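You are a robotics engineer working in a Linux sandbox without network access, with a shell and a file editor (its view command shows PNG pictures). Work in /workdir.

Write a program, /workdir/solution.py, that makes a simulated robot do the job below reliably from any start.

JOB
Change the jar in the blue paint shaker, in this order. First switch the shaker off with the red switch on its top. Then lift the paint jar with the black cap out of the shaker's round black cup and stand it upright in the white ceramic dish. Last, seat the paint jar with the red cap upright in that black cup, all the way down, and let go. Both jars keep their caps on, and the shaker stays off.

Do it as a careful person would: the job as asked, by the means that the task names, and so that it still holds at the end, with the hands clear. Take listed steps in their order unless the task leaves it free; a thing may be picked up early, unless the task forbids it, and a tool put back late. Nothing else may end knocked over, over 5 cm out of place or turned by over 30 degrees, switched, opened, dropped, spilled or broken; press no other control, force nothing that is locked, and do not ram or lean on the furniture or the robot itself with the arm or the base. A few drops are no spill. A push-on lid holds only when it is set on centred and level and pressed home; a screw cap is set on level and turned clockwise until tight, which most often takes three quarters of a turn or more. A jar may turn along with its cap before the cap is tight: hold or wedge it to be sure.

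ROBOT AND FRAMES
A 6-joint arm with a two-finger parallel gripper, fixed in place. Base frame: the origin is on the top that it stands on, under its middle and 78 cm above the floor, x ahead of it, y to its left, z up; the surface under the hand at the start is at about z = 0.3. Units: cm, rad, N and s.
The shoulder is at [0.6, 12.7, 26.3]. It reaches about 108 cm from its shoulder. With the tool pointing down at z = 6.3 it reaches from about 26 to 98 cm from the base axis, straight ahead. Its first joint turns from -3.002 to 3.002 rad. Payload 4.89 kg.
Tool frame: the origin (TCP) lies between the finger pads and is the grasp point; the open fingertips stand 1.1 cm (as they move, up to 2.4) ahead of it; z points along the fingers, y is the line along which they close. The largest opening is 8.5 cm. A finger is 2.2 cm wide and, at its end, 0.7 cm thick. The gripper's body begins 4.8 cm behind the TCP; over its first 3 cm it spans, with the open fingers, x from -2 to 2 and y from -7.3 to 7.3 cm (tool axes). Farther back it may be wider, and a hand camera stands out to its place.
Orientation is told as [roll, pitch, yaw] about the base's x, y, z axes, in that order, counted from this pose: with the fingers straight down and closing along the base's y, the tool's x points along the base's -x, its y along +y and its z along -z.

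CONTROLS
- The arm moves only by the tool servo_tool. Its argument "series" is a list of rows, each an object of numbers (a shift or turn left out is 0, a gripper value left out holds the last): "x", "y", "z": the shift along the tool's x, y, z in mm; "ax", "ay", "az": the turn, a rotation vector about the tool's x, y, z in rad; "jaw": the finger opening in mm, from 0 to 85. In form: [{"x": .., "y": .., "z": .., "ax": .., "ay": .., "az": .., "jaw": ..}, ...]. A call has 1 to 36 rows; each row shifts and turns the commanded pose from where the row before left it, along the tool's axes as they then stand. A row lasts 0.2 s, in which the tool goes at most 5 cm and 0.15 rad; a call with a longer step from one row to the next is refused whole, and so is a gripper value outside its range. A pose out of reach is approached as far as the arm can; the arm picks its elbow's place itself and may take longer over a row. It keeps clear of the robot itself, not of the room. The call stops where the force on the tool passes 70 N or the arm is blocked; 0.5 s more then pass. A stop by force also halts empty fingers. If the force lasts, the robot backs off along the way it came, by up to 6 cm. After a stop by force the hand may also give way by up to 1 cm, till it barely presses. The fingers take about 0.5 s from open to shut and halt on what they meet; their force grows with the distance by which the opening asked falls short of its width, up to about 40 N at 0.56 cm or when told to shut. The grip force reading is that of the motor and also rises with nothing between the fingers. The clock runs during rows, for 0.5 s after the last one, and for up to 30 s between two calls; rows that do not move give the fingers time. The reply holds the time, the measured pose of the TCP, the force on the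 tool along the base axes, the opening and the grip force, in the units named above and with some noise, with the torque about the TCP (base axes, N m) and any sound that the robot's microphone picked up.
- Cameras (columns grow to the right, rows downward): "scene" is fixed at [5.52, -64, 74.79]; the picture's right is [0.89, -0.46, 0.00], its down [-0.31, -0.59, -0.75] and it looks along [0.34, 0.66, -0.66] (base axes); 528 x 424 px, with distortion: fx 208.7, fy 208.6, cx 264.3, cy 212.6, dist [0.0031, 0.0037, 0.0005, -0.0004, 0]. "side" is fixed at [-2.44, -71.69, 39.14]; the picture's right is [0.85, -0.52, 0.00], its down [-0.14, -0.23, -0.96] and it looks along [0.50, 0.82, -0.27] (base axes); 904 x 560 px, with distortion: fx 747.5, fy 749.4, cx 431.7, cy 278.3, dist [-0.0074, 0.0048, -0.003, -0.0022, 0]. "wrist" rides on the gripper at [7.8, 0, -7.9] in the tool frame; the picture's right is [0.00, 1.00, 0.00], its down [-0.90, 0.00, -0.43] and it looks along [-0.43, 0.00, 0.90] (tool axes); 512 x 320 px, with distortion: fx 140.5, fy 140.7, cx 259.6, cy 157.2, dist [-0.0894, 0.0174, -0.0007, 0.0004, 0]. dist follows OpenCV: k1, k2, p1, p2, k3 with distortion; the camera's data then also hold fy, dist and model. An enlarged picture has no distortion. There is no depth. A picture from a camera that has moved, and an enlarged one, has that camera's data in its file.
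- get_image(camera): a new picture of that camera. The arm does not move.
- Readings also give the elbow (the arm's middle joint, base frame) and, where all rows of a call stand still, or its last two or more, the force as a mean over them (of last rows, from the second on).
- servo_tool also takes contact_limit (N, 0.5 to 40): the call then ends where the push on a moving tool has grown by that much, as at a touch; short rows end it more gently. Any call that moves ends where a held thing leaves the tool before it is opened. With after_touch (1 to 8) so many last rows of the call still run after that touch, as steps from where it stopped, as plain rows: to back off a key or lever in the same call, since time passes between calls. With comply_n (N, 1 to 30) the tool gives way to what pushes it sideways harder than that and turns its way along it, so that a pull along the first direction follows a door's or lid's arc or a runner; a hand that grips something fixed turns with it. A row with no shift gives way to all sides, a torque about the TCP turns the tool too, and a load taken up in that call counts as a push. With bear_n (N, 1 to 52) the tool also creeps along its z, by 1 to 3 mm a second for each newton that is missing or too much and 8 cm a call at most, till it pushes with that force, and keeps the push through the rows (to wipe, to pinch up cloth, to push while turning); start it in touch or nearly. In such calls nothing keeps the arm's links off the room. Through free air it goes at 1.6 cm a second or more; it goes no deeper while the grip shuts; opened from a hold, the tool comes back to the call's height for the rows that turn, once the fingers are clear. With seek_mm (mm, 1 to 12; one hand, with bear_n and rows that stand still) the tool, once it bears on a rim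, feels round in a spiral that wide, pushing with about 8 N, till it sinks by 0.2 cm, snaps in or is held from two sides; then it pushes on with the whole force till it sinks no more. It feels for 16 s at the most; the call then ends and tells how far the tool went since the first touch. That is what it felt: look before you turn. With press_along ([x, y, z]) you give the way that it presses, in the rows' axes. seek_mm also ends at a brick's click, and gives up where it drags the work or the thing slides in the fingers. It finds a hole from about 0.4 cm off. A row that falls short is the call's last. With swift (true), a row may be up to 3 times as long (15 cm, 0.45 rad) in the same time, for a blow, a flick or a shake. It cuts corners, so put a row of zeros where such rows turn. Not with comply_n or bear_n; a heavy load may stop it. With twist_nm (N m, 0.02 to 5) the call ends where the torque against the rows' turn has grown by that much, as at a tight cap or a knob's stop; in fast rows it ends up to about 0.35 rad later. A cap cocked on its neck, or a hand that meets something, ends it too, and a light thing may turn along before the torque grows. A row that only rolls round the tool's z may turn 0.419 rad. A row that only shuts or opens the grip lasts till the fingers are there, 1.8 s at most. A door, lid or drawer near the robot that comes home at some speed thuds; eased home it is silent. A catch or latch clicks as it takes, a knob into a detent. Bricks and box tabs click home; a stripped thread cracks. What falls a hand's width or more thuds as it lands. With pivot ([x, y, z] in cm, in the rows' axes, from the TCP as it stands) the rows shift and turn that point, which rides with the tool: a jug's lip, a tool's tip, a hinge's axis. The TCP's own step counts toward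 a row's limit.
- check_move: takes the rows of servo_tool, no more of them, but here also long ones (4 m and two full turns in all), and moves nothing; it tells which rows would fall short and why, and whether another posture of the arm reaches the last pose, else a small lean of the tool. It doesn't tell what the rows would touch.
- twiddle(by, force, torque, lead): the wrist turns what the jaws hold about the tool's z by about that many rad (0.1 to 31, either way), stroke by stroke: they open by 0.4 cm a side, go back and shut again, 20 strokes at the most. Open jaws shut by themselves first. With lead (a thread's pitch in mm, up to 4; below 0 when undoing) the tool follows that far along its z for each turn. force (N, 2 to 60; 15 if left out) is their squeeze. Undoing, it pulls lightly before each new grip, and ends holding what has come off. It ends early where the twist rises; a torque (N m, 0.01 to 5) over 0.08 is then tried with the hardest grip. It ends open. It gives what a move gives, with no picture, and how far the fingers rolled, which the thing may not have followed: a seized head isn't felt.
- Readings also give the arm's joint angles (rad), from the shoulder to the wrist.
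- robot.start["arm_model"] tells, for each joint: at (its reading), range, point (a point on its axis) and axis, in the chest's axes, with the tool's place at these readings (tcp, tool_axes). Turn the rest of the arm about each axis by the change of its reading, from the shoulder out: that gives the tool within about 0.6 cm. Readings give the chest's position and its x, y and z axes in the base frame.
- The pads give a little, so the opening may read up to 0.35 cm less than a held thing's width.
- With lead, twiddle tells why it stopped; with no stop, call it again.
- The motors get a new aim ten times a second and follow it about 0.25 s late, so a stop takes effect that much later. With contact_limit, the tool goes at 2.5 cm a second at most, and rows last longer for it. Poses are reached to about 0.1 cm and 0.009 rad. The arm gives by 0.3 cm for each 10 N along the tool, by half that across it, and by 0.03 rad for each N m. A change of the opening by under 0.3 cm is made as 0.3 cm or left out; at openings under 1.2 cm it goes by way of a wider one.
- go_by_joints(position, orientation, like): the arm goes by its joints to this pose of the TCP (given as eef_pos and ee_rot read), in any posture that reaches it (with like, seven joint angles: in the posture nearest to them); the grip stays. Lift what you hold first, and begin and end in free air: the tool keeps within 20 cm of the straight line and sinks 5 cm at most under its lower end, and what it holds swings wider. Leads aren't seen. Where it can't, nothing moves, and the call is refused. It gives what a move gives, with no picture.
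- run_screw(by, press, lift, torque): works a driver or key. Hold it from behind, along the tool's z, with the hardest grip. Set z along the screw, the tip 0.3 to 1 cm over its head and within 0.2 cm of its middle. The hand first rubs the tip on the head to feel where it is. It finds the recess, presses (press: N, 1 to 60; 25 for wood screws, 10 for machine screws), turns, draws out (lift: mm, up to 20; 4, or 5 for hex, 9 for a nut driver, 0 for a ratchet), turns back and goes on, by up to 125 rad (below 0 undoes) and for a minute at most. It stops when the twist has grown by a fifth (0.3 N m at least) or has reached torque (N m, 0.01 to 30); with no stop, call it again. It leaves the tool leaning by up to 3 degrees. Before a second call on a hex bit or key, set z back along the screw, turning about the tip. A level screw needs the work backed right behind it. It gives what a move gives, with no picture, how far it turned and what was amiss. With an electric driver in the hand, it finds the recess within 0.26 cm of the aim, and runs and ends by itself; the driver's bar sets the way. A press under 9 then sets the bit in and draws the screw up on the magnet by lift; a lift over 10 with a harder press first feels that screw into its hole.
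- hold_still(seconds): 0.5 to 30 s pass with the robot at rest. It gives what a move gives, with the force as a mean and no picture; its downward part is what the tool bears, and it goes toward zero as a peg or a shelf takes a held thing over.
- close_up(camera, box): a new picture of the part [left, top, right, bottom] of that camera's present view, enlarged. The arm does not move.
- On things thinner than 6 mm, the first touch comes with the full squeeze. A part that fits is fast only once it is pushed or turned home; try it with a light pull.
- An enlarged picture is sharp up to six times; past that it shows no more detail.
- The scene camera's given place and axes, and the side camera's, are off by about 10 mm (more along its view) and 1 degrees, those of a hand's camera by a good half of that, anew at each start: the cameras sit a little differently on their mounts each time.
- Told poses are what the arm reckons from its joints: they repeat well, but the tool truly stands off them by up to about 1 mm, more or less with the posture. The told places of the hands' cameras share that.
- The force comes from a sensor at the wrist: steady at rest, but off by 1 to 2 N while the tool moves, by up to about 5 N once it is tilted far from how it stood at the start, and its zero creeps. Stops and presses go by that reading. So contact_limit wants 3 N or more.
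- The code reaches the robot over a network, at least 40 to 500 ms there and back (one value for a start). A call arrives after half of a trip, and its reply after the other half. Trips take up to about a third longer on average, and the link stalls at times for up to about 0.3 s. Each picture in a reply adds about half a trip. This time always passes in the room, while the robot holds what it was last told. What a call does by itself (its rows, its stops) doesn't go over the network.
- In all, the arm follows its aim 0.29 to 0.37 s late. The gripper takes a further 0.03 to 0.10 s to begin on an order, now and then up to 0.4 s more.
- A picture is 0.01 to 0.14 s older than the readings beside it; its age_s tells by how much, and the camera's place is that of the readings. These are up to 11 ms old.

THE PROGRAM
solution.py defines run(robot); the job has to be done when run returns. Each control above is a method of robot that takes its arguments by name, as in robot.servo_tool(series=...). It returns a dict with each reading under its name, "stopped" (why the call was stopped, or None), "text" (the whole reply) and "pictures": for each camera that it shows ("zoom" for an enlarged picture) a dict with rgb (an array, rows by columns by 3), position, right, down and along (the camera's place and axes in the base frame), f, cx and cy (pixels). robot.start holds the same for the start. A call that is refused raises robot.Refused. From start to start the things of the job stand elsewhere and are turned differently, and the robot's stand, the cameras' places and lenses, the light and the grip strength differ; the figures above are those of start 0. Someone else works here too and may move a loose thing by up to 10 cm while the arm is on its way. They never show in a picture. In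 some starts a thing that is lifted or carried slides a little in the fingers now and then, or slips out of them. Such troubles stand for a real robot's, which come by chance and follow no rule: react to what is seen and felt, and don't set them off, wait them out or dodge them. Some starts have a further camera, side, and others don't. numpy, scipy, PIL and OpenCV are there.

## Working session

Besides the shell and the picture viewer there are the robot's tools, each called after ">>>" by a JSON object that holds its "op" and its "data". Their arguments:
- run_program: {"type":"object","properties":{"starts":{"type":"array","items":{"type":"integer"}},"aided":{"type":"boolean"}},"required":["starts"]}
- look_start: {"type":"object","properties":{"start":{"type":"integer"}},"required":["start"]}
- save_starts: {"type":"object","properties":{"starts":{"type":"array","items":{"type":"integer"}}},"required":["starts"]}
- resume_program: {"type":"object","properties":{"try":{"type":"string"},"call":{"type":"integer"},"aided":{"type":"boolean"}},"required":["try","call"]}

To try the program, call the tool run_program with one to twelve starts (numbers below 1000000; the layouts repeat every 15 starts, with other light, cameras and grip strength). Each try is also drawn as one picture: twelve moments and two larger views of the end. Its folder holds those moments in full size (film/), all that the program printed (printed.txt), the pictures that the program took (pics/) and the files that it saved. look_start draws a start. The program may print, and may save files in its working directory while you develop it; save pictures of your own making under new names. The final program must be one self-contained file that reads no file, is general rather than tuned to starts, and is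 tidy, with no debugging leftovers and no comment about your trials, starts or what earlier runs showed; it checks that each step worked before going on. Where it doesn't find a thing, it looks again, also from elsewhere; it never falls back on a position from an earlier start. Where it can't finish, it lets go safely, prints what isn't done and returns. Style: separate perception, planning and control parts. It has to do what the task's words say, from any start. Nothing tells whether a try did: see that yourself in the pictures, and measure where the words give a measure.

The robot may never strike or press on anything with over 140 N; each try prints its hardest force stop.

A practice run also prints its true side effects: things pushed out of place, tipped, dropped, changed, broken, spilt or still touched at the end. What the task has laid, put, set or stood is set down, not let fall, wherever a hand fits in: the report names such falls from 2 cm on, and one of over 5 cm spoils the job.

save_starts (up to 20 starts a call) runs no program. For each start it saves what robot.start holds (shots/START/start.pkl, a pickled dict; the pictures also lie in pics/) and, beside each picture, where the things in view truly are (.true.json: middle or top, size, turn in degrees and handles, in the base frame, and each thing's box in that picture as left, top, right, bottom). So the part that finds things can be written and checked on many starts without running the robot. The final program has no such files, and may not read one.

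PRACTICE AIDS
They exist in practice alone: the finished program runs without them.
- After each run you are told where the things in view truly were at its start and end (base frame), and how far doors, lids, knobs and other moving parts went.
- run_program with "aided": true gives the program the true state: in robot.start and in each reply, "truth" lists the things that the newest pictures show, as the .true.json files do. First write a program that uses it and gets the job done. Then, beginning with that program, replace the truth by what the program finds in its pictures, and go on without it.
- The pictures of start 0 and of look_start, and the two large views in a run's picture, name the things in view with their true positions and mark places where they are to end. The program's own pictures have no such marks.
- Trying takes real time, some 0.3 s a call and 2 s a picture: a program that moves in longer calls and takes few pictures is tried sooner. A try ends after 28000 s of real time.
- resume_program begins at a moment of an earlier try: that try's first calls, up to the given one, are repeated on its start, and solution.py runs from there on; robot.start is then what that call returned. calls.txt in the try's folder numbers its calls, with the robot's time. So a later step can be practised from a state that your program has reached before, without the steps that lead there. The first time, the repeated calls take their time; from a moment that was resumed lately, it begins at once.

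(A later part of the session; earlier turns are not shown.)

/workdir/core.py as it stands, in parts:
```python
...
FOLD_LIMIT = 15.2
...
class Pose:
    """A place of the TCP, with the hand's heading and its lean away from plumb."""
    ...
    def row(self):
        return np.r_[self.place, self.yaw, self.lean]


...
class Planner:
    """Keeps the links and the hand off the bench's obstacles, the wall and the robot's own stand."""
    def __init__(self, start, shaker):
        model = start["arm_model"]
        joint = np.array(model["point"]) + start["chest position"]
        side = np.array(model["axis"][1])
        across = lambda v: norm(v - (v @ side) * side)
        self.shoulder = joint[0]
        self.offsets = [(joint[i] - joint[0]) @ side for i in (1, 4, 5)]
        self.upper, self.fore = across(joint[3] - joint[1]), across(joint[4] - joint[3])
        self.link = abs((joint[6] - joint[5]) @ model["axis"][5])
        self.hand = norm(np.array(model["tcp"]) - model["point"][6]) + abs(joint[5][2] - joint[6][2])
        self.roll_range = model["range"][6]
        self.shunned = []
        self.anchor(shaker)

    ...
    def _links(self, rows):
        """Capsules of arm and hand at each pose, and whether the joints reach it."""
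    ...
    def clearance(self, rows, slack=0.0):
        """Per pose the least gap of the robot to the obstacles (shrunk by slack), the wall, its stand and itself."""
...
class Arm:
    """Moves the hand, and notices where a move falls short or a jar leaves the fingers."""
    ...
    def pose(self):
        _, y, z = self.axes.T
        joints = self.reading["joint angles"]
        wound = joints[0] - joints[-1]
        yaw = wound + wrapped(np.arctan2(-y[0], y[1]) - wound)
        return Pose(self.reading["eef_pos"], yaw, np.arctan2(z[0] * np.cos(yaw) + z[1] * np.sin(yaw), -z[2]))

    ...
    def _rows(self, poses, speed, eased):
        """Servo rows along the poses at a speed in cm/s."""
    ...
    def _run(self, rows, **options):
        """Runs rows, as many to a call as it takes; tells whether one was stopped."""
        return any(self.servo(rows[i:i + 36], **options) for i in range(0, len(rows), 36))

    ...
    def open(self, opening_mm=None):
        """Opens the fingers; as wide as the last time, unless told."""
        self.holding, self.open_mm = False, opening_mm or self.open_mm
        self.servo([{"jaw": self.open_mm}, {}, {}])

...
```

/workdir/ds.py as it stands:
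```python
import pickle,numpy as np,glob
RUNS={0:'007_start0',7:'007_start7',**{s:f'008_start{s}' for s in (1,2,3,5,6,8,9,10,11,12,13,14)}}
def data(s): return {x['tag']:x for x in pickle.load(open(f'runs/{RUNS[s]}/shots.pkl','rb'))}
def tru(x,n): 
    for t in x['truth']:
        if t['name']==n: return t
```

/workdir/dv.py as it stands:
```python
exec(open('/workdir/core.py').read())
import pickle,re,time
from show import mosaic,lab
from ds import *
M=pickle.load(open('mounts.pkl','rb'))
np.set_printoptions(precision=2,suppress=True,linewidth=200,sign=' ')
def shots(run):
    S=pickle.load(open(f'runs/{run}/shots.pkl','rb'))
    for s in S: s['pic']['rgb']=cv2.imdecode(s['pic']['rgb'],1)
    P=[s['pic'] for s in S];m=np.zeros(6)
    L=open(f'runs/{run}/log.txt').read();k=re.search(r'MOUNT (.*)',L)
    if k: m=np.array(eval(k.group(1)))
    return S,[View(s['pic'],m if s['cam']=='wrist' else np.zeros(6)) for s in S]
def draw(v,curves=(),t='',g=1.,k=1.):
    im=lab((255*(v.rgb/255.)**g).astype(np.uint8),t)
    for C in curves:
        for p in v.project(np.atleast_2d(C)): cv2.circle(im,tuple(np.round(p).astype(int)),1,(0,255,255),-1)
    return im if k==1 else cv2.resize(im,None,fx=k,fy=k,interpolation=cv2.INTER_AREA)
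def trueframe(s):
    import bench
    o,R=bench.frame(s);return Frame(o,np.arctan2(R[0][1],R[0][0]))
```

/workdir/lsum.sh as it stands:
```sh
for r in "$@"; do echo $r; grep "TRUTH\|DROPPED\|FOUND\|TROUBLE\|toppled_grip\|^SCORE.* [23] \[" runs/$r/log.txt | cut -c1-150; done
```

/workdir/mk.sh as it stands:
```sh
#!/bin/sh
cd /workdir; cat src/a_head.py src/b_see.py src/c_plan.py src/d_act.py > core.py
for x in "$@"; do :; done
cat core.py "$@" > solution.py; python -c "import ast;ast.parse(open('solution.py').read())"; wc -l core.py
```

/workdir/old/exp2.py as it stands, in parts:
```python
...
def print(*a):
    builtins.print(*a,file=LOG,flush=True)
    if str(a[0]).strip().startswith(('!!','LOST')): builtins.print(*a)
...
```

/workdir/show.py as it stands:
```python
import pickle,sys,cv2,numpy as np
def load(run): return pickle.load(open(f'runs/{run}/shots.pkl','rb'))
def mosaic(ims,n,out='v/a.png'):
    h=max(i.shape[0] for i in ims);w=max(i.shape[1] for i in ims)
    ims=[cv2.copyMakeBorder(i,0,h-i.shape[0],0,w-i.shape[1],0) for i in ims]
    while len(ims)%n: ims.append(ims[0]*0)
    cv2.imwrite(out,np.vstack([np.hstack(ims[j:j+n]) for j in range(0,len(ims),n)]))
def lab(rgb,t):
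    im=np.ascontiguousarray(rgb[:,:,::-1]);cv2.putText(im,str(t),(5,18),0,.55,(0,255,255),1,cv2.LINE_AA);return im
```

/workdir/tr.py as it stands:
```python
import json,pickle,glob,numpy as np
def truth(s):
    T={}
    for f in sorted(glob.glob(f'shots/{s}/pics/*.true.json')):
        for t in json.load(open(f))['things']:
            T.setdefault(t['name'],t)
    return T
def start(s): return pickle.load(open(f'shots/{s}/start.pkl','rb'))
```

>>> {"op": "run_program", "data": {"starts": [45,47,48,52], "aided": true}}

```text
start 45: the program ran to its end; ended at 489 s after 246 calls; force stops 0; side effects: none; picture: runs/017_start45/film.png
truly, at the start (base frame, cm): paint shaker switch middle [74.0, 17.9, 5.1], turned to 14.0 degrees (shut -14.0, open 14.0); black paint jar middle [75.8, 23.6, 7.8], turned 50.0 degrees; thinner dish middle [36.6, -21.7, 1.3], turned -142.0 degrees; red paint jar middle [53.7, -15.5, 2.5], turned -45.0 degrees; shaker well top [75.8, 23.6, 5.6], turned 52.0 degrees; magnifier head middle [13.0, 29.7, 47.4], turned to -0.0 degrees (shut -15.0, open 60.0); boom rest middle [27.2, 13.6, 7.5], turned -44.0 degrees; truck cab middle [21.8, 18.7, 6.1], turned -44.0 degrees; chrome bumper middle [42.8, 28.1, 1.7], turned 48.0 degrees; paper towel middle [41.5, 26.8, 0.3], its own corners [[24.7, 28.5, 0.3], [44.3, 10.3, 0.7], [58.6, 24.8, 0.3], [38.5, 43.6, 0.3]], 100% lying open; paper towel middle [42.2, 29.0, 0.4], its own corners [[25.8, 31.9, 0.4], [43.8, 11.7, 0.4], [58.9, 25.6, 0.4], [39.7, 46.5, 0.3]], 100% lying open; headlight bezel middle [46.2, 21.1, 0.6], turned -30.0 degrees; model fire truck middle [34.6, 6.4, 4.4], turned -44.0 degrees; headlight bezel middle [48.6, 20.4, 0.6], turned -70.0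 degrees; white paint jar cap middle [53.1, 45.6, 5.6], turned -39.0 degrees; yellow paint jar cap middle [57.8, 41.0, 5.6], turned -32.0 degrees
truly, at the end (base frame, cm): paint shaker switch middle [74.0, 17.9, 5.1], turned to -14.0 degrees (shut -14.0, open 14.0); black paint jar middle [36.2, -21.8, 2.6], turned -94.0 degrees; thinner dish middle [36.6, -21.7, 1.2], turned -142.0 degrees; red paint jar middle [75.8, 23.0, 7.8], turned 112.0 degrees; shaker well top [75.7, 23.1, 5.6], turned -89.0 degrees; red paint jar cap middle [75.8, 23.0, 9.8], turned 112.0 degrees; shaker cup middle [75.7, 23.1, 6.1], turned to 92836.3 degrees (shut 0.0, open 360.0); paint shaker middle [74.5, 22.2, 2.4], turned -45.0 degrees; bench lamp plug middle [90.0, 22.2, 15.0], turned -45.0 degrees; paint shaker plug middle [73.0, 39.1, 15.0], turned -45.0 degrees; model ladder middle [70.2, 14.4, 0.5], turned -44.0 degrees; paint shaker cord middle [72.2, 35.9, 3.7]; bench lamp cord middle [89.6, 18.9, 3.6]; model ladder middle [69.0, 12.5, 0.5], turned -43.0 degrees; wooden block middle [58.7, 17.7, 2.3], turned -45.0 degrees; boom middle [63.2, 8.7, 3.3], turned to -0.0 degrees (shut 0.0, open 45.0)
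truly, parts that move: paint shaker switch turns from -14 (shut) to 14 (open) degrees: 14 at the start, -14 to 14 on the way, -14 at the end; magnifier head turns from -15 (shut) to 60 (open) degrees: -0 at the start, -0 to -0 on the way, -0 at the end; rear left wheel turns from 0 (shut) to 360 (open) degrees: -0 at the start, -0 to -0 on the way, -0 at the end; shaker cup turns from 0 (shut) to 360 (open) degrees: 74003.4 at the start, 74003.4 to 92836.3 on the way, 92836.3 at the end; boom turns from 0 (shut) to 45 (open) degrees: 0 at the start, 0 to 1.4 on the way, -0 at the end; boom extension slides from 0 (shut) to 150 (open) mm: 0 at the start, 0 to 0 on the way, 0 at the end; bench lamp switch turns from -14 (shut) to 14 (open) degrees: 14 at the start, 14 to 14 on the way, 14 at the end; front left wheel turns from 0 (shut) to 360 (open) degrees: -0 at the start, -0 to -0 on the way, -0 at the end
Trying to stand the black jar in the dish: the jar slipped out of the fingers.
Trying to seat the red jar in the cup: the jar slipped out of the fingers.
Trying to seat the red jar in the cup: the jar slipped out of the fingers.
Done.

start 47: the program ran to its end; ended at 446 s after 241 calls; force stops 0; side effects: none; picture: runs/017_start47/film.png
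truly, at the start (base frame, cm): paint shaker switch middle [40.3, -65.0, 5.1], turned to 14.0 degrees (shut -14.0, open 14.0); black paint jar middle [43.2, -70.2, 7.8], turned -52.0 degrees; thinner dish middle [54.0, 3.5, 1.2], turned -119.0 degrees; red paint jar middle [31.0, -27.0, 2.5], turned 180.0 degrees; shaker well top [43.2, -70.2, 5.6], turned -50.0 degrees; rinsing jar middle [18.0, -44.0, 4.3], turned -180.0 degrees; stirring stick middle [19.2, -57.5, 6.8], turned -176.0 degrees; stirring stick middle [18.0, -57.7, 6.6], turned 180.0 degrees; stirring stick middle [16.8, -57.5, 6.8], turned 176.0 degrees; red paint jar cap middle [31.0, -27.0, 4.5], turned 180.0 degrees; boom turntable middle [30.5, -54.0, 3.0], turned 180.0 degrees; boom middle [41.1, -54.0, 4.9], turned to 0.0 degrees (shut 0.0, open 45.0); wooden stand middle [30.5, -54.0, 1.4], turned -180.0 degrees; brush pot middle [18.0, -56.0, 4.3], turned -180.0 degrees; pin drill middle [41.2, -45.7, 0.7], turned 180.0 degrees; boom extension middle [45.5, -54.0, 5.0], slid to 0.0 (shut 0.0, open 15.0)
truly, at the end (base frame, cm): paint shaker switch middle [40.3, -65.0, 5.1], turned to -14.0 degrees (shut -14.0, open 14.0); black paint jar middle [53.8, 3.5, 2.6], turned -58.0 degrees; thinner dish middle [54.0, 3.5, 1.2], turned -119.0 degrees; red paint jar middle [43.0, -70.1, 7.8], turned -65.0 degrees; shaker well top [43.0, -70.3, 5.6], turned -90.0 degrees; red paint jar cap middle [43.0, -70.1, 9.8], turned -65.0 degrees; shaker cup middle [43.0, -70.3, 6.1], turned to 178290.2 degrees (shut 0.0, open 360.0); paint shaker middle [43.0, -68.4, 2.4], turned -180.0 degrees; bench lamp plug middle [32.0, -79.3, 15.0], turned 180.0 degrees; paint shaker plug middle [56.0, -79.3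, 15.0], turned 180.0 degrees; paint shaker cord middle [54.3, -76.4, 3.7]; model ladder middle [40.5, -59.8, 0.5], turned -179.0 degrees; bench lamp cord middle [30.0, -76.7, 3.6]; boom middle [41.1, -54.0, 4.9], turned to 0.0 degrees (shut 0.0, open 45.0); boom extension middle [45.5, -54.0, 5.0], slid to 0.0 (shut 0.0, open 15.0); model ladder middle [40.0, -57.6, 0.5], turned -178.0 degrees
truly, parts that move: paint shaker switch turns from -14 (shut) to 14 (open) degrees: 14 at the start, -14 to 14 on the way, -14 at the end; boom turns from 0 (shut) to 45 (open) degrees: 0 at the start, 0 to 0 on the way, 0 at the end; boom extension slides from 0 (shut) to 150 (open) mm: 0 at the start, 0 to 0 on the way, 0 at the end; rear left wheel turns from 0 (shut) to 360 (open) degrees: -0 at the start, -0 to -0 on the way, -0 at the end; front left wheel turns from 0 (shut) to 360 (open) degrees: -0 at the start, -0 to -0 on the way, -0 at the end; rear right wheel turns from 0 (shut) to 360 (open) degrees: -0 at the start, -0 to -0 on the way, -0 at the end; shaker cup turns from 0 (shut) to 360 (open) degrees: 159395 at the start, 159395 to 178290 on the way, 178290 at the end
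Trying to stand the black jar in the dish: the jar slipped out of the fingers.
Trying to seat the red jar in the cup: the jar slipped out of the fingers.
Done.

start 48: the program ran to its end; ended at 691 s after 526 calls; force stops 0; side effects: paint black tipped; thinner dish was pushed out of place; picture: runs/017_start48/film.png
truly, at the start (base frame, cm): paint shaker switch middle [74.0, 17.9, 5.1], turned to 14.0 degrees (shut -14.0, open 14.0); black paint jar middle [75.6, 23.6, 7.8], turned 102.0 degrees; thinner dish middle [47.3, -36.6, 1.2], turned 153.0 degrees; red paint jar middle [53.7, -15.6, 2.5], turned -45.0 degrees; shaker well top [75.6, 23.6, 5.6], turned 105.0 degrees; red paint jar cap middle [53.7, -15.6, 4.5], turned -45.0 degrees; rear left wheel middle [41.2, -4.7, 2.5], turned to -0.0 degrees (shut 0.0, open 360.0); wax tin middle [59.0, -30.1, 0.8], turned -45.0 degrees; cocktail stick middle [54.7, -2.2, 0.4], turned -45.0 degrees; model fire truck middle [34.6, 6.4, 4.4], turned -44.0 degrees; boom rest middle [27.2, 13.6, 7.5], turned -44.0 degrees; pin drill middle [59.7, 4.8, 0.7], turned -45.0 degrees; mixing cup middle [73.5, -28.3, 2.1], turned -45.0 degrees; rinsing jar middle [75.0, -12.7, 4.3], turned -45.0 degrees
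truly, at the end (base frame, cm): paint shaker switch middle [74.0, 17.9, 5.1], turned to -14.0 degrees (shut -14.0, open 14.0); black paint jar middle [46.1, -30.5, 2.2], turned -38.0 degrees; thinner dish middle [47.9, -31.5, 1.4], turned 140.0 degrees; red paint jar middle [53.7, -15.6, 2.5], turned -45.0 degrees; shaker well top [75.5, 23.6, 5.6], turned 119.0 degrees; black paint jar cap middle [47.3, -28.9, 2.3], turned -38.0 degrees; wax tin middle [59.0, -30.1, 0.8], turned -45.0 degrees; red paint jar cap middle [53.7, -15.6, 4.5], turned -45.0 degrees; cement brush middle [71.1, -43.6, 0.3], turned -47.0 degrees; mixing cup middle [73.5, -28.3, 2.1], turned -45.0 degrees; wide paint brush middle [73.7, -41.1, 0.4], turned -41.0 degrees; dusting brush middle [70.1, -47.9, 0.5], turned -44.0 degrees; fine paint brush middle [75.9, -38.8, 0.3], turned -44.0 degrees; rear left wheel middle [41.2, -4.7, 2.5], turned to -0.0 degrees (shut 0.0, open 360.0); mixing cup middle [80.3, -31.5, 2.1], turned -45.0 degrees; cocktail stick middle [54.7, -2.2, 0.4], turned -45.0 degrees
truly, parts that move: paint shaker switch turns from -14 (shut) to 14 (open) degrees: 14 at the start, -14 to 14 on the way, -14 at the end; rear left wheel turns from 0 (shut) to 360 (open) degrees: -0 at the start, -0 to -0 on the way, -0 at the end; shaker cup turns from 0 (shut) to 360 (open) degrees: 69413.4 at the start, 69413.4 to 87643.6 on the way, 87643.6 at the end; boom turns from 0 (shut) to 45 (open) degrees: 0 at the start, 0 to 0 on the way, 0 at the end; boom extension slides from 0 (shut) to 150 (open) mm: 0 at the start, 0 to 0 on the way, 0 at the end; top drawer unit drawer slides from 0 (shut) to 455 (open) mm: 0 at the start, 0 to 0 on the way, 0 at the end; front left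 wheel turns from 0 (shut) to 360 (open) degrees: -0 at the start, -0 to -0 on the way, -0 at the end; front right wheel turns from 0 (shut) to 360 (open) degrees: -0 at the start, -0 to -0 on the way, -0 at the end
Trying to stand the black jar in the dish: the jar slipped out of the fingers.
Trying to stand the black jar in the dish: the hand met something.
Trying to stand the black jar in the dish: the dish is not to be seen.
Trying to stand the black jar in the dish: the dish is not to be seen.
Trying to stand the black jar in the dish: the hand met something.
Trying to stand the black jar in the dish: the dish is not to be seen.
Trying to stand the black jar in the dish: the fingers did not close on the jar.
Not done: stand the black jar in the dish; seat the red jar in the cup; leave the shaker off.

start 52: the program ran to its end; ended at 404 s after 185 calls; force stops 0; side effects: paint black tipped; picture: runs/017_start52/film.png
truly, at the start (base frame, cm): black paint jar middle [72.0, 26.6, 7.8], turned -111.0 degrees; thinner dish middle [20.2, -27.8, 1.2], turned 127.0 degrees; red paint jar middle [50.2, -12.0, 2.5], turned -45.0 degrees; shaker well top [72.0, 26.6, 5.6], turned -109.0 degrees; boom rest middle [23.7, 17.1, 7.5], turned -44.0 degrees; magnifier head middle [9.4, 33.2, 47.4], turned to -0.0 degrees (shut -15.0, open 60.0); model fire truck middle [31.0, 9.9, 4.4], turned -44.0 degrees; rear left wheel middle [37.7, -1.2, 2.5], turned to -0.0 degrees (shut 0.0, open 360.0); truck cab middle [18.3, 22.2, 6.1], turned -44.0 degrees; boom extension middle [59.1, 17.3, 5.0], slid to 0.0 (shut 0.0, open 15.0); wooden block middle [55.2, 21.2, 2.3], turned -45.0 degrees; front left wheel middle [17.0, 17.6, 2.5], turned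 to -0.0 degrees (shut 0.0, open 360.0); boom middle [62.2, 14.2, 4.9], turned to 0.0 degrees (shut 0.0, open 45.0); pin drill middle [56.2, 8.3, 0.7], turned -45.0 degrees; chrome bumper middle [39.3, 31.6, 1.7], turned 48.0 degrees; red paint jar cap middle [50.2, -12.0, 4.5], turned -45.0 degrees
truly, at the end (base frame, cm): black paint jar middle [20.5, -28.2, 2.2], turned -28.0 degrees; thinner dish middle [20.3, -27.8, 1.2], turned 128.0 degrees; red paint jar middle [50.2, -12.0, 2.5], turned -45.0 degrees; shaker well top [72.2, 27.2, 5.6], turned 81.0 degrees; black paint jar cap middle [21.4, -26.5, 2.2], turned -28.0 degrees; rear left wheel middle [37.7, -1.2, 2.5], turned to -0.0 degrees (shut 0.0, open 360.0); red paint jar cap middle [50.2, -12.0, 4.5], turned -45.0 degrees; wax tin middle [55.5, -26.5, 0.8], turned -45.0 degrees; model fire truck middle [31.0, 9.9, 4.4], turned -44.0 degrees
truly, parts that move: magnifier head turns from -15 (shut) to 60 (open) degrees: -0 at the start, -0 to -0 on the way, -0 at the end; rear left wheel turns from 0 (shut) to 360 (open) degrees: -0 at the start, -0 to -0 on the way, -0 at the end; boom extension slides from 0 (shut) to 150 (open) mm: 0 at the start, 0 to 0 on the way, 0 at the end; front left wheel turns from 0 (shut) to 360 (open) degrees: -0 at the start, -0 to -0 on the way, -0 at the end; boom turns from 0 (shut) to 45 (open) degrees: 0 at the start, 0 to 0 on the way, 0 at the end; paint shaker switch turns from -14 (shut) to 14 (open) degrees: 14 at the start, -14 to 14 on the way, -14 at the end; shaker cup turns from 0 (shut) to 360 (open) degrees: 85415.4 at the start, 85415.4 to 105606 on the way, 105606 at the end
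Trying to stand the black jar in the dish: the jar slipped out of the fingers.
Trying to stand the black jar in the dish: the arm did not get to its aim.
Trying to stand the black jar in the dish: the arm did not get to its aim.
Trying to stand the black jar in the dish: the arm did not get to its aim.
Trying to stand the black jar in the dish: the hand met something.
Trying to stand the black jar in the dish: the arm did not get to its aim.
Trying to stand the black jar in the dish: the arm did not get to its aim.
Not done: stand the black jar in the dish; seat the red jar in the cup; leave the shaker off.
```

```bash
cd /workdir; sh lsum.sh 017_start45 017_start47 017_start48 017_start52
```

```text
017_start45
DROPPED black lean -0.19192590968232676 [-43.9 -15.4  15.4]
!! TROUBLE the jar slipped out of the fingers
SCORE 0.795 3 [26, 27, 28] black [64.77, -20.18, 1.9] [0.33, 0.94, -0.07] [63.66, -20.56, 3.2]
FOUND black [ 64.77 -20.18   1.9 ] tilt 86 yaw 71
TRUTH black [64.7, -20.1, 1.8] tilt 90 yaw 75 local [-38.8 -22.7   1.8]
    toppled_grip . . -> (P(64.06 -22.26 3.16 y1.27 l0.36), 4.17)
SCORE 0.827 3 [35, 36, 37] black [36.45, -21.42, 2.83] [-0.0, 0.01, -1.0] [36.19, -21.56, 1.8]
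FOUND black [ 36.45 -21.42   2.83] tilt 0 yaw 90
TRUTH black [36.4, -21.5, 2.6] tilt 0 yaw 0 local [-59.7  -3.5   2.6]
DROPPED red lean -0.36682810799930965 [ -8.4 -11.8  15.2]
!! TROUBLE the jar slipped out of the fingers
SCORE 0.789 3 [56, 57, 58] red [69.78, -1.12, 2.27] [0.61, 0.79, 0.04] [69.18, -2.26, 3.2]
FOUND red [69.78 -1.12  2.27] tilt 93 yaw 52
TRUTH red [69.7, -1.0, 2.1] tilt 90 yaw 53 local [-21.7 -12.8   2.1]
    toppled_grip . . -> (P(68.59 -2.63 3.38 y0.88 l0.12), 4.17)
!! TROUBLE the jar slipped out of the fingers
SCORE 0.808 3 [63, 64, 65] red [69.97, -2.68, 2.12] [0.65, 0.76, -0.01] [68.6, -4.28, 1.8]
FOUND red [69.97 -2.68  2.12] tilt 89 yaw 49
TRUTH red [69.9, -2.6, 2.1] tilt 90 yaw 51 local [-22.7 -14.1   2.1]
    toppled_grip . . -> (P(69.55 -2.62 3.25 y-0.14 l0.36), None)
SCORE 0.810 3 [70, 71, 72] red [53.19, -16.17, 2.31] [-0.74, 0.68, -0.0] [53.9, -17.36, 3.2]
FOUND red [ 53.19 -16.17   2.31] tilt 90 yaw 137
TRUTH red [53.0, -16.2, 2.1] tilt 90 yaw 141 local [-44.2 -11.6   2.1]
    toppled_grip . . -> (P(54.70 -17.75 3.43 y2.07 l0.36), 4.17)
SCORE 0.862 3 [77, 78, 79] red [52.95, -14.62, 2.74] [-0.02, 0.0, -1.0] [52.94, -14.74, 4.6]
FOUND red [ 52.95 -14.62   2.74] tilt 1 yaw 177
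TRUTH red [52.9, -14.7, 2.5] tilt 0 yaw 0 local [-43.2 -10.5   2.5]
017_start47
DROPPED black lean -0.0019199165534903861 [-27.9   4.2  15.3]
!! TROUBLE the jar slipped out of the fingers
SCORE 0.446 3 [43, 44, 45] black [51.14, -54.16, 2.2] [-0.13, 0.09, 0.99] [49.43, -53.41, 1.8]
SCORE 0.686 3 [46, 47, 48] black [40.7, -47.34, 2.12] [0.28, -0.92, -0.28] [40.24, -48.59, 1.8]
FOUND black [ 40.7  -47.34   2.12] tilt 74 yaw -73
TRUTH black [40.8, -47.3, 2.3] tilt 81 yaw -72 local [-23.   -2.2   2.3]
    toppled_grip . . -> (P(40.15 -45.56 3.80 y-1.24 l0.12), 4.17)
SCORE 0.814 3 [55, 56, 57] black [54.58, 3.25, 2.7] [0.0, -0.01, -1.0] [54.66, 2.91, 4.6]
FOUND black [54.58  3.25  2.7 ] tilt 0 yaw -85
TRUTH black [54.5, 3.4, 2.6] tilt 0 yaw 0 local [-73.7  11.4   2.6]
DROPPED red lean -0.1520551329178319 [-39.4 -11.3  15.4]
!! TROUBLE the jar slipped out of the fingers
SCORE 0.771 3 [76, 77, 78] red [26.0, -28.68, 2.04] [1.0, 0.0, 0.0] [25.01, -28.72, 3.2]
FOUND red [ 26.   -28.68   2.04] tilt 90 yaw 0
TRUTH red [26.2, -28.6, 2.1] tilt 90 yaw 0 local [-41.7 -16.8   2.1]
    toppled_grip . . -> (P(24.22 -28.69 3.24 y0.04 l0.00), 4.17)
SCORE 0.859 3 [83, 84, 85] red [29.78, -27.85, 2.63] [-0.0, -0.05, -1.0] [29.67, -27.77, 4.6]
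FOUND red [ 29.78 -27.85   2.63] tilt 3 yaw -90
TRUTH red [29.8, -27.6, 2.5] tilt 0 yaw 0 local [-42.7 -13.2   2.5]
017_start48
DROPPED black lean -0.27939255299551474 [-1.1 -1.6 15.3]
!! TROUBLE the jar slipped out of the fingers
SCORE 0.791 3 [28, 29, 30] black [75.15, 24.23, 9.12] [0.42, -0.66, -0.62] [74.58, 24.96, 10.2]
FOUND black [75.15 24.23  9.12] tilt 52 yaw -58
TRUTH black [75.2, 24.1, 8.9] tilt 52 yaw -58 local [0.  0.8 8.9]
    toppled_grip . . -> (P(75.44 23.92 10.24 y2.34 l0.36), None)
SCORE 0.677 3 [37, 38, 39] black [48.48, -37.94, 2.39] [-0.77, 0.61, 0.18] [49.51, -39.2, 1.8]
FOUND black [ 48.48 -37.94   2.39] tilt 101 yaw 141
TRUTH black [48.4, -37.5, 2.2] tilt 90 yaw 135 local [-62.6 -23.5   2.2]
    toppled_grip . . -> (P(50.24 -39.20 3.18 y-3.53 l0.36), 4.17)
!! TROUBLE the hand met something
SCORE 0.737 3 [44, 45, 46] black [48.52, -37.73, 2.11] [-0.72, 0.69, -0.11] [49.35, -38.38, 3.2]
FOUND black [ 48.52 -37.73   2.11] tilt 83 yaw 136
TRUTH black [48.5, -37.4, 2.2] tilt 90 yaw 133 local [-62.5 -23.5   2.2]
    toppled_grip . . -> (P(48.35 -38.12 3.24 y1.17 l0.36), None)
!! TROUBLE the dish is not to be seen
SCORE 0.758 3 [145, 146, 147] black [48.38, -37.11, 2.33] [-0.69, 0.72, -0.0] [49.18, -38.03, 3.2]
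FOUND black [ 48.38 -37.11   2.33] tilt 90 yaw 134
TRUTH black [48.4, -37.0, 2.2] tilt 90 yaw 131 local [-62.3 -23.1   2.2]
    toppled_grip . . -> (P(47.99 -37.27 3.45 y0.38 l0.36), None)
!! TROUBLE the dish is not to be seen
SCORE 0.744 3 [244, 245, 246] black [48.21, -36.92, 2.39] [-0.64, 0.77, 0.0] [49.12, -38.48, 1.8]
FOUND black [ 48.21 -36.92   2.39] tilt 90 yaw 130
TRUTH black [48.3, -36.8, 2.2] tilt 90 yaw 129 local [-62.2 -22.9   2.2]
    toppled_grip . . -> (P(47.92 -36.61 3.51 y-0.82 l0.36), None)
!! TROUBLE the hand met something
SCORE 0.785 3 [251, 252, 253] black [48.37, -37.03, 2.12] [-0.62, 0.78, -0.08] [49.08, -37.8, 3.2]
FOUND black [ 48.37 -37.03   2.12] tilt 85 yaw 129
TRUTH black [48.3, -36.8, 2.2] tilt 90 yaw 127 local [-62.2 -22.9   2.2]
    toppled_grip . . -> (P(48.07 -37.33 3.24 y0.78 l0.36), None)
!! TROUBLE the dish is not to be seen
SCORE 0.779 3 [350, 351, 352] black [48.32, -36.32, 2.07] [-0.7, 0.71, -0.09] [49.17, -37.27, 3.2]
FOUND black [ 48.32 -36.32   2.07] tilt 85 yaw 135
TRUTH black [48.2, -36.1, 2.2] tilt 90 yaw 135 local [-61.8 -22.4   2.2]
    toppled_grip . . -> (P(47.90 -36.31 3.20 y-0.01 l0.36), None)
!! TROUBLE the fingers did not close on the jar
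017_start52
DROPPED black lean -0.40286208164138626 [-65.  -12.7  15.4]
!! TROUBLE the jar slipped out of the fingers
SCORE 0.791 3 [34, 35, 36] black [43.67, -17.35, 2.15] [-0.54, -0.84, -0.03] [43.37, -19.56, 1.8]
FOUND black [ 43.67 -17.35   2.15] tilt 88 yaw -123
TRUTH black [43.6, -17.7, 2.1] tilt 90 yaw -123 local [-51.9 -11.6   2.1]
    toppled_grip . . -> (P(44.72 -15.73 3.40 y-2.13 l0.12), 4.17)
!! TROUBLE the arm did not get to its aim
SCORE 0.772 3 [43, 44, 45] black [43.56, -17.36, 2.08] [-0.54, -0.84, -0.0] [43.75, -16.29, 3.2]
FOUND black [ 43.56 -17.36   2.08] tilt 90 yaw -122
TRUTH black [43.5, -17.7, 2.1] tilt 90 yaw -122 local [-52.  -11.5   2.1]
    toppled_grip . . -> (P(43.98 -17.40 3.21 y-3.23 l0.36), None)
SCORE 0.776 3 [52, 53, 54] black [20.46, -27.77, 2.19] [-0.5, -0.86, -0.05] [20.57, -26.41, 3.2]
FOUND black [ 20.46 -27.77   2.19] tilt 87 yaw -120
TRUTH black [20.4, -28.1, 2.2] tilt 90 yaw -120 local [-75.7  -2.6   2.2]
    toppled_grip . . -> (P(20.87 -27.83 3.32 y-3.29 l0.36), None)
!! TROUBLE the arm did not get to its aim
SCORE 0.746 3 [59, 60, 61] black [20.48, -27.73, 2.12] [-0.51, -0.86, 0.03] [20.89, -26.02, 3.2]
FOUND black [ 20.48 -27.73   2.12] tilt 92 yaw -121
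TRUTH black [20.4, -28.1, 2.2] tilt 90 yaw -120 local [-75.7  -2.6   2.2]
    toppled_grip . . -> (P(20.90 -27.71 3.24 y-3.09 l0.36), None)
!! TROUBLE the arm did not get to its aim
SCORE 0.743 3 [66, 67, 68] black [20.43, -27.81, 2.31] [-0.48, -0.88, -0.03] [20.48, -25.98, 3.2]
FOUND black [ 20.43 -27.81   2.31] tilt 89 yaw -119
TRUTH black [20.4, -28.1, 2.2] tilt 90 yaw -120 local [-75.7  -2.6   2.2]
    toppled_grip . . -> (P(20.21 -28.17 3.43 y1.01 l0.36), None)
!! TROUBLE the hand met something
SCORE 0.776 3 [73, 74, 75] black [20.47, -27.9, 2.19] [-0.48, -0.87, -0.07] [20.43, -26.5, 3.2]
FOUND black [ 20.47 -27.9    2.19] tilt 86 yaw -119
TRUTH black [20.5, -28.2, 2.2] tilt 90 yaw -118 local [-75.7  -2.7   2.2]
    toppled_grip . . -> (P(20.89 -27.88 3.32 y-3.09 l0.36), None)
!! TROUBLE the arm did not get to its aim
!! TROUBLE the arm did not get to its aim
TRUTH black [20.5, -28.2, 2.2] tilt 90 yaw -118 local [-75.7  -2.7   2.2]
```

```bash
cd /workdir && grep -n "did not get" -B7 runs/017_start52/log.txt | cut -c1-200 | head -60; echo; grep -n "hand met\|dish is not" -B3 runs/017_start48/log.txt | cut -c1-200 | head -8;  grep -n "# lift" -A12 runs/017_start48/log.txt | sed -n 29,44p | cut -c1-200
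```

```text
137-  [80] servo 14  t 145.9 [19.7, -28.15, 14.8] F [1.8, 0.3, 0.0] op 3.23 22.6   
138-    circles V38 5 [ 19.34 -28.1    2.5 ] 22 -> [[ 20.26 -27.6    2.5 ] [  3.59 -23.85   2.5 ]]
139-    circles V39 5 [ 20.26 -27.6    2.5 ] 9 2 -> [[ 20.01 -27.85   2.5 ]]
140-    fit_rim V39 [ 20.01 -27.85   2.5 ] 3.14 0.5 -> [ 20.22 -27.64   0.4 ]
141-    fit_dish V39 [ 20.26 -27.6    2.5 ] -> [ 20.22 -27.64   0.4 ]
142-# travel P(20.03 -28.11 14.24 y-1.97 l-1.10)
143-  [83] servo 19  t 149.9 [19.87, -28.09, 14.49] F [2.2, 0.3, -0.6] op 3.23 22.7   
144:!! TROUBLE the arm did not get to its aim
--
229-FOUND black [ 20.46 -27.77   2.19] tilt 87 yaw -120
230-TRUTH black [20.4, -28.1, 2.2] tilt 90 yaw -120 local [-75.7  -2.6   2.2]
231-# stand_up black .
232-    toppled_grip . . -> (P(20.87 -27.83 3.32 y-3.29 l0.36), None)
233-# travel P(20.87 -27.83 14.82 y-3.29 l0.36)
234-  [132] servo 36  t 289.9 [21.49, -27.8, 14.86] F [-0.6, 0.1, 0.8] op 7.64 0.0   
235-  [133] servo 2  t 291.1 [21.49, -27.8, 14.86] F [-0.5, -0.1, 1.0] op 7.64 0.0   
236:!! TROUBLE the arm did not get to its aim
--
260-# leave black [ 20.48 -27.73   4.5 ]
261-FOUND black [ 20.48 -27.73   2.12] tilt 92 yaw -121
262-TRUTH black [20.4, -28.1, 2.2] tilt 90 yaw -120 local [-75.7  -2.6   2.2]
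263-# stand_up black .
264-    toppled_grip . . -> (P(20.90 -27.71 3.24 y-3.09 l0.36), None)
265-# travel P(20.90 -27.71 14.82 y-3.09 l0.36)
266-  [148] servo 36  t 323.2 [21.75, -27.51, 14.83] F [-0.1, -0.4, 0.0] op 7.64 0.1   
267:!! TROUBLE the arm did not get to its aim
--
325-# leave black [ 20.47 -27.9    4.58]
326-FOUND black [ 20.47 -27.9    2.19] tilt 86 yaw -119
327-TRUTH black [20.5, -28.2, 2.2] tilt 90 yaw -118 local [-75.7  -2.7   2.2]
328-# stand_up black .
329-    toppled_grip . . -> (P(20.89 -27.88 3.32 y-3.09 l0.36), None)
330-# travel P(20.89 -27.88 14.82 y-3.09 l0.36)
331-  [181] servo 36  t 399.1 [21.44, -27.9, 14.88] F [0.0, -0.4, -0.4] op 7.64 0.1   
332:!! TROUBLE the arm did not get to its aim
--
335-# move_black_jar
336-# pick_up black
337-# set_right black
338-# find_loose black
339-# views_from (P(22.08 -26.68 14.86 y-1.07 l0.25), P(19.92 -25.95 14.86 y0.13 l0.25), P(21.90 -29.33 14.86 y0.93 l0.25)) .
340-# travel P(22.08 -26.68 14.86 y-1.07 l0.25)
341-  [183] servo 5  t 402.3 [21.54, -27.81, 14.85] F [0.0, 0.4, -0.1] op 7.64 0.1   
342:!! TROUBLE the arm did not get to its aim

164-  [96] servo 36  t 166.6 [50.18, -39.17, 14.92] F [1.4, 0.0, -0.3] op 7.64 0.1   
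165-  [97] servo 3  t 168.1 [50.18, -39.17, 14.92] F [1.2, 0.0, -0.1] op 5.43 0.0   
166-  [98] servo 24 8 t 173.7 [50.16, -39.26, 4.04] F [0.8, 0.5, -0.2] op 5.43 0.0 stopped in row 24: the force on the tool changed by as much as was asked; the commanded po  
167:!! TROUBLE the hand met something
--
433-    circles V141 5 [53.33 15.42  2.5 ] 9 2 -> [[53.5  15.58  2.5 ]]
434-    fit_rim V141 [53.5  15.58  2.5 ] 3.14 0.5 -> None
435-    fit_dish V141 [53.33 15.42  2.5 ] -> None
201:# lift black
202-  [117] servo 3  t 220.6 [48.43, -38.18, 3.32] F [-0.1, -0.6, 3.1] op 5.88 29.7   
203-  [118] servo 6 8 t 222.5 [48.36, -38.14, 5.86] F [-0.3, -0.1, -2.2] op 5.8 29.7   
204-  [119] servo 10  t 225.3 [48.43, -38.23, 14.79] F [-0.2, 0.0, -1.9] op 5.8 29.6   
205-# approach dish
206-# sightings dish
207-# pose_over dish F(47.21 -36.56 0.0°)
208-# pose_over dish F(47.21 -36.56 0.0°)
209-# travel P(47.12 -36.28 14.86 y-1.25 l0.25)
210-  [120] servo 23  t 230.6 [47.08, -36.21, 14.91] F [0.6, -0.3, -1.0] op 5.8 30.1   
211-    circles V48 5 [ 47.21 -36.56   2.5 ] 22 -> [[ 47.71 -30.23   2.5 ]]
212-    circles V49 5 [ 47.71 -30.23   2.5 ] 9 2 -> [[ 47.46 -30.48   2.5 ]]
213-    fit_dish V49 [ 47.71 -30.23   2.5 ] -> None
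--
479:# lift black
480-  [248] servo 3  t 364.9 [48.05, -37.32, 3.41] F [-0.5, -0.7, 2.9] op 5.85 29.4   
```

```bash
cd /workdir && cat > t54.py <<'EOF'
from dv import *
from tr import start
S,V=shots('017_start52')
print(start(52)['arm_model']['range'])
for n in (39,40,52,55,56,62,63,76,77,78):
    if n<len(S):
        r=S[n]['read'];print(n,r['time'],r['eef_pos'],r['ee_rot'],r['joint angles'],r['stopped'],'|',r['text'][:260].replace('\n',' ') if n>=76 else '')
EOF
python t54.py; sed -n 144,175p runs/017_start52/log.txt | cut -c1-170; grep -n "check_move" -r *.py old 2>/dev/null | head -5
```

```text
[[-2.96706, 2.96706], [-1.65806, 1.95477], [0.0, 0.0], [0.03491, 2.86234], [-1.15192, 4.76475], [-2.96706, 2.96706], [-3.05433, 3.05433]]
39 145.9 [19.7, -28.15, 14.8] [-0.004, -0.253, 2.889] [-1.375, -0.07, 0.0, 2.485, 2.299, 1.798, 2.033] None | 
40 176.8 [46.67, -15.62, 14.9] [0.0, -0.248, -1.59] [-0.559, 0.145, 0.0, 2.349, 2.623, 1.784, 1.018] None | 
52 272.9 [24.15, -28.56, 14.9] [0.005, -0.246, -1.042] [-1.501, -0.192, 0.0, 2.71, 2.737, 1.457, -0.447] None | 
55 280.0 [21.97, -27.79, 14.86] [0.007, -0.246, 0.955] [-1.593, -0.11, 0.0, 2.482, 2.162, 1.44, -2.562] None | 
56 294.9 [24.02, -30.07, 14.88] [-0.002, -0.248, -1.066] [-1.501, -0.147, 0.0, 2.683, 2.763, 1.47, -0.422] None | 
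62 314.5 [22.32, -27.39, 14.87] [-0.002, -0.244, 0.979] [-1.581, -0.119, 0.0, 2.489, 2.164, 1.436, -2.576] None | 
63 326.9 [23.97, -29.94, 14.92] [-0.002, -0.257, -1.07] [-1.506, -0.154, 0.0, 2.691, 2.773, 1.464, -0.424] None | 
76 389.6 [21.84, -27.84, 14.88] [0.002, -0.249, 0.95] [-1.602, -0.112, 0.0, 2.484, 2.162, 1.435, -2.566] None | time: 389.6 eef_pos: [21.84, -27.84, 14.88] ee_rot: [0.002, -0.249, 0.95] wrist_force: [1.3, -0.1, 0.9] ft_torque: [-0.02, 0.21, 0.07] opening: 7.64 grasp_force: 0.1 joint angles: [-1.602, -0.112, 0.0, 2.484, 2.162, 1.435, -2.566] elbow: [6.8, 4.69, 68.5] join
77 402.3 [21.54, -27.81, 14.85] [-0.002, -0.295, -0.824] [-1.691, -0.312, 0.0, 2.78, 2.663, 1.349, -0.845] None | time: 402.3 eef_pos: [21.54, -27.81, 14.85] ee_rot: [-0.002, -0.295, -0.824] wrist_force: [0.0, 0.4, -0.1] ft_torque: [-0.08, 0.03, -0.01] opening: 7.64 grasp_force: 0.1 joint angles: [-1.691, -0.312, 0.0, 2.78, 2.663, 1.349, -0.845] elbow: [8.3, 12.91, 66.8] 
!! TROUBLE the arm did not get to its aim
# put_back
# travel P(44.71 -15.71 14.89 y-2.13 l0.12)
  [84] servo 15  t 153.9 [44.69, -15.73, 14.92] F [0.7, -0.1, 0.4] op 3.23 22.8   
  [85] servo 36 5 t 162.1 [44.68, -15.72, 6.56] F [0.5, -0.4, 0.2] op 3.23 22.9   
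  [86] servo 17 5 t 165.9 [44.71, -15.73, 3.51] F [0.1, -0.2, 0.7] op 3.23 23.2 stopped in row 15: the force on the tool changed by as much as was asked; the commanded po
# let_go
# leave black [ 44.63 -15.86   3.12]
  [87] servo 3  t 167.7 [44.71, -15.73, 3.51] F [0.1, -0.1, 0.2] op 5.44 0.0   
  [88] servo 6 8 t 169.8 [44.68, -15.7, 6.1] F [0.1, 0.5, 0.0] op 5.44 0.1   
# back_off
  [89] servo 3  t 171.4 [44.68, -15.7, 6.1] F [0.2, 0.5, -0.3] op 5.44 0.0   
  [90] servo 10  t 174.3 [44.67, -15.67, 14.88] F [-0.3, 0.6, -0.2] op 5.44 0.0   
# move_black_jar
# pick_up black
# set_right black
# find_loose black
# views_from (P(46.63 -15.60 14.86 y-1.59 l0.25), P(44.35 -15.74 14.86 y-0.39 l0.25), P(45.87 -17.45 14.86 y0.81 l0.25)) .
# travel P(46.63 -15.60 14.86 y-1.59 l0.25)
  [91] servo 7  t 176.8 [46.67, -15.62, 14.9] F [-0.4, -0.2, 0.2] op 5.44 0.1   
# travel P(44.35 -15.74 14.86 y-0.39 l0.25)
  [93] servo 13  t 180.8 [44.33, -15.78, 14.88] F [0.6, 0.2, 0.1] op 5.44 0.0   
# travel P(45.87 -17.45 14.86 y0.81 l0.25)
  [95] servo 12  t 184.6 [45.82, -17.42, 14.85] F [1.9, 0.7, 0.3] op 5.44 0.1   
    shared_blobs (V40, V41, V42) black [ 44.63 -15.86   3.12] -> [[ 43.75 -16.29   3.2 ] [ 49.    -9.73   1.8 ] [ 39.38  -7.54   1.8 ]]
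# views_from (P(45.76 -16.07 14.86 y-1.61 l0.25), P(43.48 -16.18 14.86 y-0.41 l0.25), P(44.97 -17.91 14.86 y0.79 l0.25)) .
# travel P(45.76 -16.07 14.86 y-1.61 l0.25)
  [97] servo 23  t 190.8 [45.8, -16.12, 14.84] F [-0.8, -0.6, 0.6] op 5.44 0.1   
# travel P(43.48 -16.18 14.86 y-0.41 l0.25)
  [99] servo 13  t 194.8 [43.51, -16.15, 14.9] F [0.6, -0.1, 0.1] op 5.44 0.2   
# travel P(44.97 -17.91 14.86 y0.79 l0.25)
  [101] servo 12  t 198.6 [44.93, -17.92, 14.84] F [0.9, 0.4, 0.4] op 5.44 0.1   
```

```bash
cd /workdir && cat > src/z_chk.py <<'EOF'


def _chk(robot):
    arm = Arm(robot); print(arm.pose.row())
    def ask(p, n=12):
        rows = arm._rows([p], 25, False)[:36]
        r = robot.check_move(series=rows); print(p.row().round(2), len(rows), {k: str(v)[:420] for k, v in r.items() if k not in ('pictures', 'truth')})
    ask(Pose((20.03, -28.11, 14.24), -1.97, -1.1))
    ask(Pose((20.03, -28.11, 14.24), -1.97, -0.3))
    ask(Pose((21.5, -27.8, 14.86), 0.9, 0.3))
    arm._run(arm._rows([Pose((20.03, -28.11, 14.24), -1.97, -1.1)], 12, True)); print(arm.pose.row(), arm.reading['text'])
run = _chk
EOF
./mk.sh src/z_chk.py; sed -n 80,84p runs/017_start52/calls.txt
```

```text
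1305 core.py
80 145.9 s servo_tool
81 146.2 s get_image
82 146.6 s close_up
83 149.9 s servo_tool
84 153.9 s servo_tool
```

>>> {"op": "resume_program", "data": {"try": "runs/017_start52", "call": 80}}

```text
start 52: the program ran to its end; ended at 150 s after 4 calls; force stops 0; side effects: paint black tipped; paint black/cap is still touched; picture: runs/018_start52/film.png
truly, at the start (base frame, cm): black paint jar middle [72.0, 26.6, 7.8], turned -111.0 degrees; thinner dish middle [20.2, -27.8, 1.2], turned 127.0 degrees; red paint jar middle [50.2, -12.0, 2.5], turned -45.0 degrees; shaker well top [72.0, 26.6, 5.6], turned -109.0 degrees; boom rest middle [23.7, 17.1, 7.5], turned -44.0 degrees; magnifier head middle [9.4, 33.2, 47.4], turned to -0.0 degrees (shut -15.0, open 60.0); model fire truck middle [31.0, 9.9, 4.4], turned -44.0 degrees; rear left wheel middle [37.7, -1.2, 2.5], turned to -0.0 degrees (shut 0.0, open 360.0); truck cab middle [18.3, 22.2, 6.1], turned -44.0 degrees; boom extension middle [59.1, 17.3, 5.0], slid to 0.0 (shut 0.0, open 15.0); wooden block middle [55.2, 21.2, 2.3], turned -45.0 degrees; front left wheel middle [17.0, 17.6, 2.5], turned to -0.0 degrees (shut 0.0, open 360.0); boom middle [62.2, 14.2, 4.9], turned to 0.0 degrees (shut 0.0, open 45.0); pin drill middle [56.2, 8.3, 0.7], turned -45.0 degrees; chrome bumper middle [39.3, 31.6, 1.7], turned 48.0 degrees; red paint jar cap middle [50.2, -12.0, 4.5], turned -45.0 degrees
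truly, at the end (base frame, cm): black paint jar middle [19.0, -28.7, 12.0], turned -128.0 degrees; thinner dish middle [20.2, -27.8, 1.2], turned 127.0 degrees; red paint jar middle [50.2, -12.0, 2.5], turned -45.0 degrees; shaker well top [72.2, 27.2, 5.6], turned 81.0 degrees; black paint jar cap middle [20.3, -27.8, 13.1], turned -128.0 degrees; rear left wheel middle [37.7, -1.2, 2.5], turned to -0.0 degrees (shut 0.0, open 360.0); red paint jar cap middle [50.2, -12.0, 4.5], turned -45.0 degrees; wax tin middle [55.5, -26.5, 0.8], turned -45.0 degrees; model fire truck middle [31.0, 9.9, 4.4], turned -44.0 degrees
truly, parts that move: magnifier head turns from -15 (shut) to 60 (open) degrees: -0 at the start, -0 to -0 on the way, -0 at the end; rear left wheel turns from 0 (shut) to 360 (open) degrees: -0 at the start, -0 to -0 on the way, -0 at the end; boom extension slides from 0 (shut) to 150 (open) mm: 0 at the start, 0 to 0 on the way, 0 at the end; front left wheel turns from 0 (shut) to 360 (open) degrees: -0 at the start, -0 to -0 on the way, -0 at the end; boom turns from 0 (shut) to 45 (open) degrees: 0 at the start, 0 to 0 on the way, 0 at the end; shaker cup turns from 0 (shut) to 360 (open) degrees: 85415.4 at the start, 85415.4 to 105606 on the way, 105606 at the end
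[ 19.7        -28.14        14.83        -3.39518655   0.25300376]
[ 20.03 -28.11  14.24  -1.97  -1.1 ] 17 {'stopped': 'None', 'text': "would fall short: row 10, 11, 12, 13, 14, 15, 16, 17 (row 10: the arm would meet the robot's body; short by 0.0 cm and 0.052 rad; another posture of the arm reaches the last pose)", 'would fall short': "row 10, 11, 12, 13, 14, 15, 16, 17 (row 10: the arm would meet the robot's body; short by 0.0 cm and 0.052 rad; another posture of the arm reaches the last pose)"}
[ 20.03 -28.11  14.24  -1.97  -0.3 ] 13 {'stopped': 'None', 'text': 'every row is in reach', 'every row is in reach': ''}
[ 21.5  -27.8   14.86   0.9    0.3 ] 36 {'stopped': 'None', 'text': "would fall short: row 17, 18, 19, 20, 21, 22, 23, 24, 25, 26, 27, 28, 29, 30, 31, 32, 33, 34, 35, 36 (row 17: the arm would meet the robot's body; short by 0.0 cm and 0.087 rad; another posture of the arm reaches the last pose)", 'would fall short': "row 17, 18, 19, 20, 21, 22, 23, 24, 25, 26, 27, 28, 29, 30, 31, 32, 33, 34, 35, 36 (row 17: the arm would meet the robot's body; short by 0.0 cm and 0.087 rad; another posture of the arm reaches the last pose)"}
[ 19.82       -28.13        14.49        -2.60493874  -0.50600599] time: 149.9
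eef_pos: [19.82, -28.13, 14.49]
ee_rot: [0.004, 0.506, -2.603]
wrist_force: [2.5, 0.5, -0.7]
ft_torque: [-0.1, 0.32, 0.1]
opening: 3.23
grasp_force: 22.9
joint angles: [-1.864, -0.091, 0.0, 2.503, 2.025, 1.236, 0.674]
elbow: [7.81, 3.5, 68.6]
out of reach, approached as far as the arm can: row 11 (row 11: the arm would meet the robot's body; short by 0.0 cm and 0.052 rad)
joints allow a turn about the tool's z of: [2.269, -3.665]
chest position: [0.0, 0.0, 26.3]
chest axes: [[1.0, 0.0, 0.0], [0.0, 1.0, 0.0], [0.0, 0.0, 1.0]]
```

```bash
cd /workdir && cat > t55.py <<'EOF'
from dv import *
from tr import start
T=Planner(start(52),trueframe(52))
for r in ([19.82,-28.13,14.49,-2.605,-0.506],[21.54,-27.81,14.85,-0.824,0.295],[20.03,-28.11,14.24,-1.97,-1.1],[19.7,-28.14,14.83,-3.395,0.253]):
    r=np.array([r]);arm,hand,ok=T._links(r)
    print(r[0],T.clearance(r),'fold',norm(arm[3][0]-T.shoulder,axis=1)-FOLD_LIMIT,ok,'wrist',hand[0][0][0],'knee',arm[3][1][0],arm[3][0][0],T.shoulder)
for yaw in np.arange(-3.4,1.1,.4): print('%.1f'%yaw,T.clearance(np.array([[21.5,-27.8,14.86,yaw,l] for l in (-.5,0,.25,.36)])))
EOF
python t55.py
```

```text
[ 19.82 -28.13  14.49  -2.6   -0.51] [ 4.8] fold [ 10.77] [ True] wrist [  8.9  -34.63  37.42] knee [ 12.4  -25.27  39.46] [ -1.69 -21.03  39.46] [  6.    0.   26.3]
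[ 21.54 -27.81  14.85  -0.82   0.29] [-0.14] fold [-0.14] [ True] wrist [ 16.36 -22.22  39.94] knee [ 17.94 -12.9   36.1 ] [  3.34 -11.13  36.1 ] [  6.    0.   26.3]
[ 20.03 -28.11  14.24  -1.97  -1.1 ] [ 4.86] fold [ 27.33] [ True] wrist [ 10.95 -49.64  26.13] knee [ 12.4  -43.42  34.09] [ -2.11 -41.02  34.09] [  6.    0.   26.3]
[ 19.7  -28.14  14.83  -3.4    0.25] [ 5.61] fold [ 11.27] [ True] wrist [ 26.05 -29.79  40.22] knee [ 23.63 -19.91  39.4 ] [  9.2  -22.78  39.4 ] [  6.    0.   26.3]
-3.4 [ 0.35  6.98  6.37  6.  ]
-3.0 [ 5.63  6.2   6.33  6.17]
-2.6 [ 5.52  5.69  5.72  5.72]
-2.2 [ 5.77  5.72  4.56  3.47]
-1.8 [ 5.3   5.97  2.3   0.11]
-1.4 [ 4.39  5.71  0.9  -2.11]
-1.0 [ 3.88  5.57  0.71 -2.43]
-0.6 [ 3.96  5.6   1.82 -0.67]
-0.2 [ 4.6   5.77  3.92  2.54]
0.2 [ 5.57  6.06  5.95  5.87]
0.6 [ 5.65  5.65  5.6   5.57]
1.0 [ 1.64  5.77  5.83  5.85]
```

```bash
cd /workdir && cat > t56.py <<'EOF'
import pickle,glob,numpy as np
for r in sorted(glob.glob('runs/01[13]_*')):
    S=pickle.load(open(r+'/shots.pkl','rb'));J=np.array([s['read']['joint angles'] for s in S]);s=int(r.split('start')[1])
    print(s%15,'%.2f %.2f'%(J[:,0].min(),J[:,0].max()),'aim' if 'its aim' in open(r+'/log.txt').read() else '',end=' | ')
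from dv import *
from tr import start
mosaic([lab(start(s)['pictures']['scene']['rgb'],str(s)) for s in (0,7,2,11,13,14)],3)
EOF
python t56.py
```

```text
0 -1.13 0.08  | 1 -1.38 0.08  | 2 -1.51 -0.24  | 3 -1.01 0.08  | 4 -1.03 0.07  | 5 -1.26 0.08  | 6 -1.56 0.06 aim | 7 -1.83 0.56 aim | 8 -1.35 0.50  | 9 -1.23 0.10  | 10 -1.34 -0.31  | 11 -1.62 0.29 aim | 12 -1.33 0.07  | 13 -1.08 0.14  | 14 -1.41 -0.45  | 0 -1.18 0.07  | 2 -1.40 -0.25  | 6 -1.10 0.00  | 7 -1.36 0.11  | 9 -1.09 -0.16  | 10 -1.87 -0.33  | 11 -1.14 0.09  | 12 -1.32 0.36  | 14 -1.39 -0.45  | 
```

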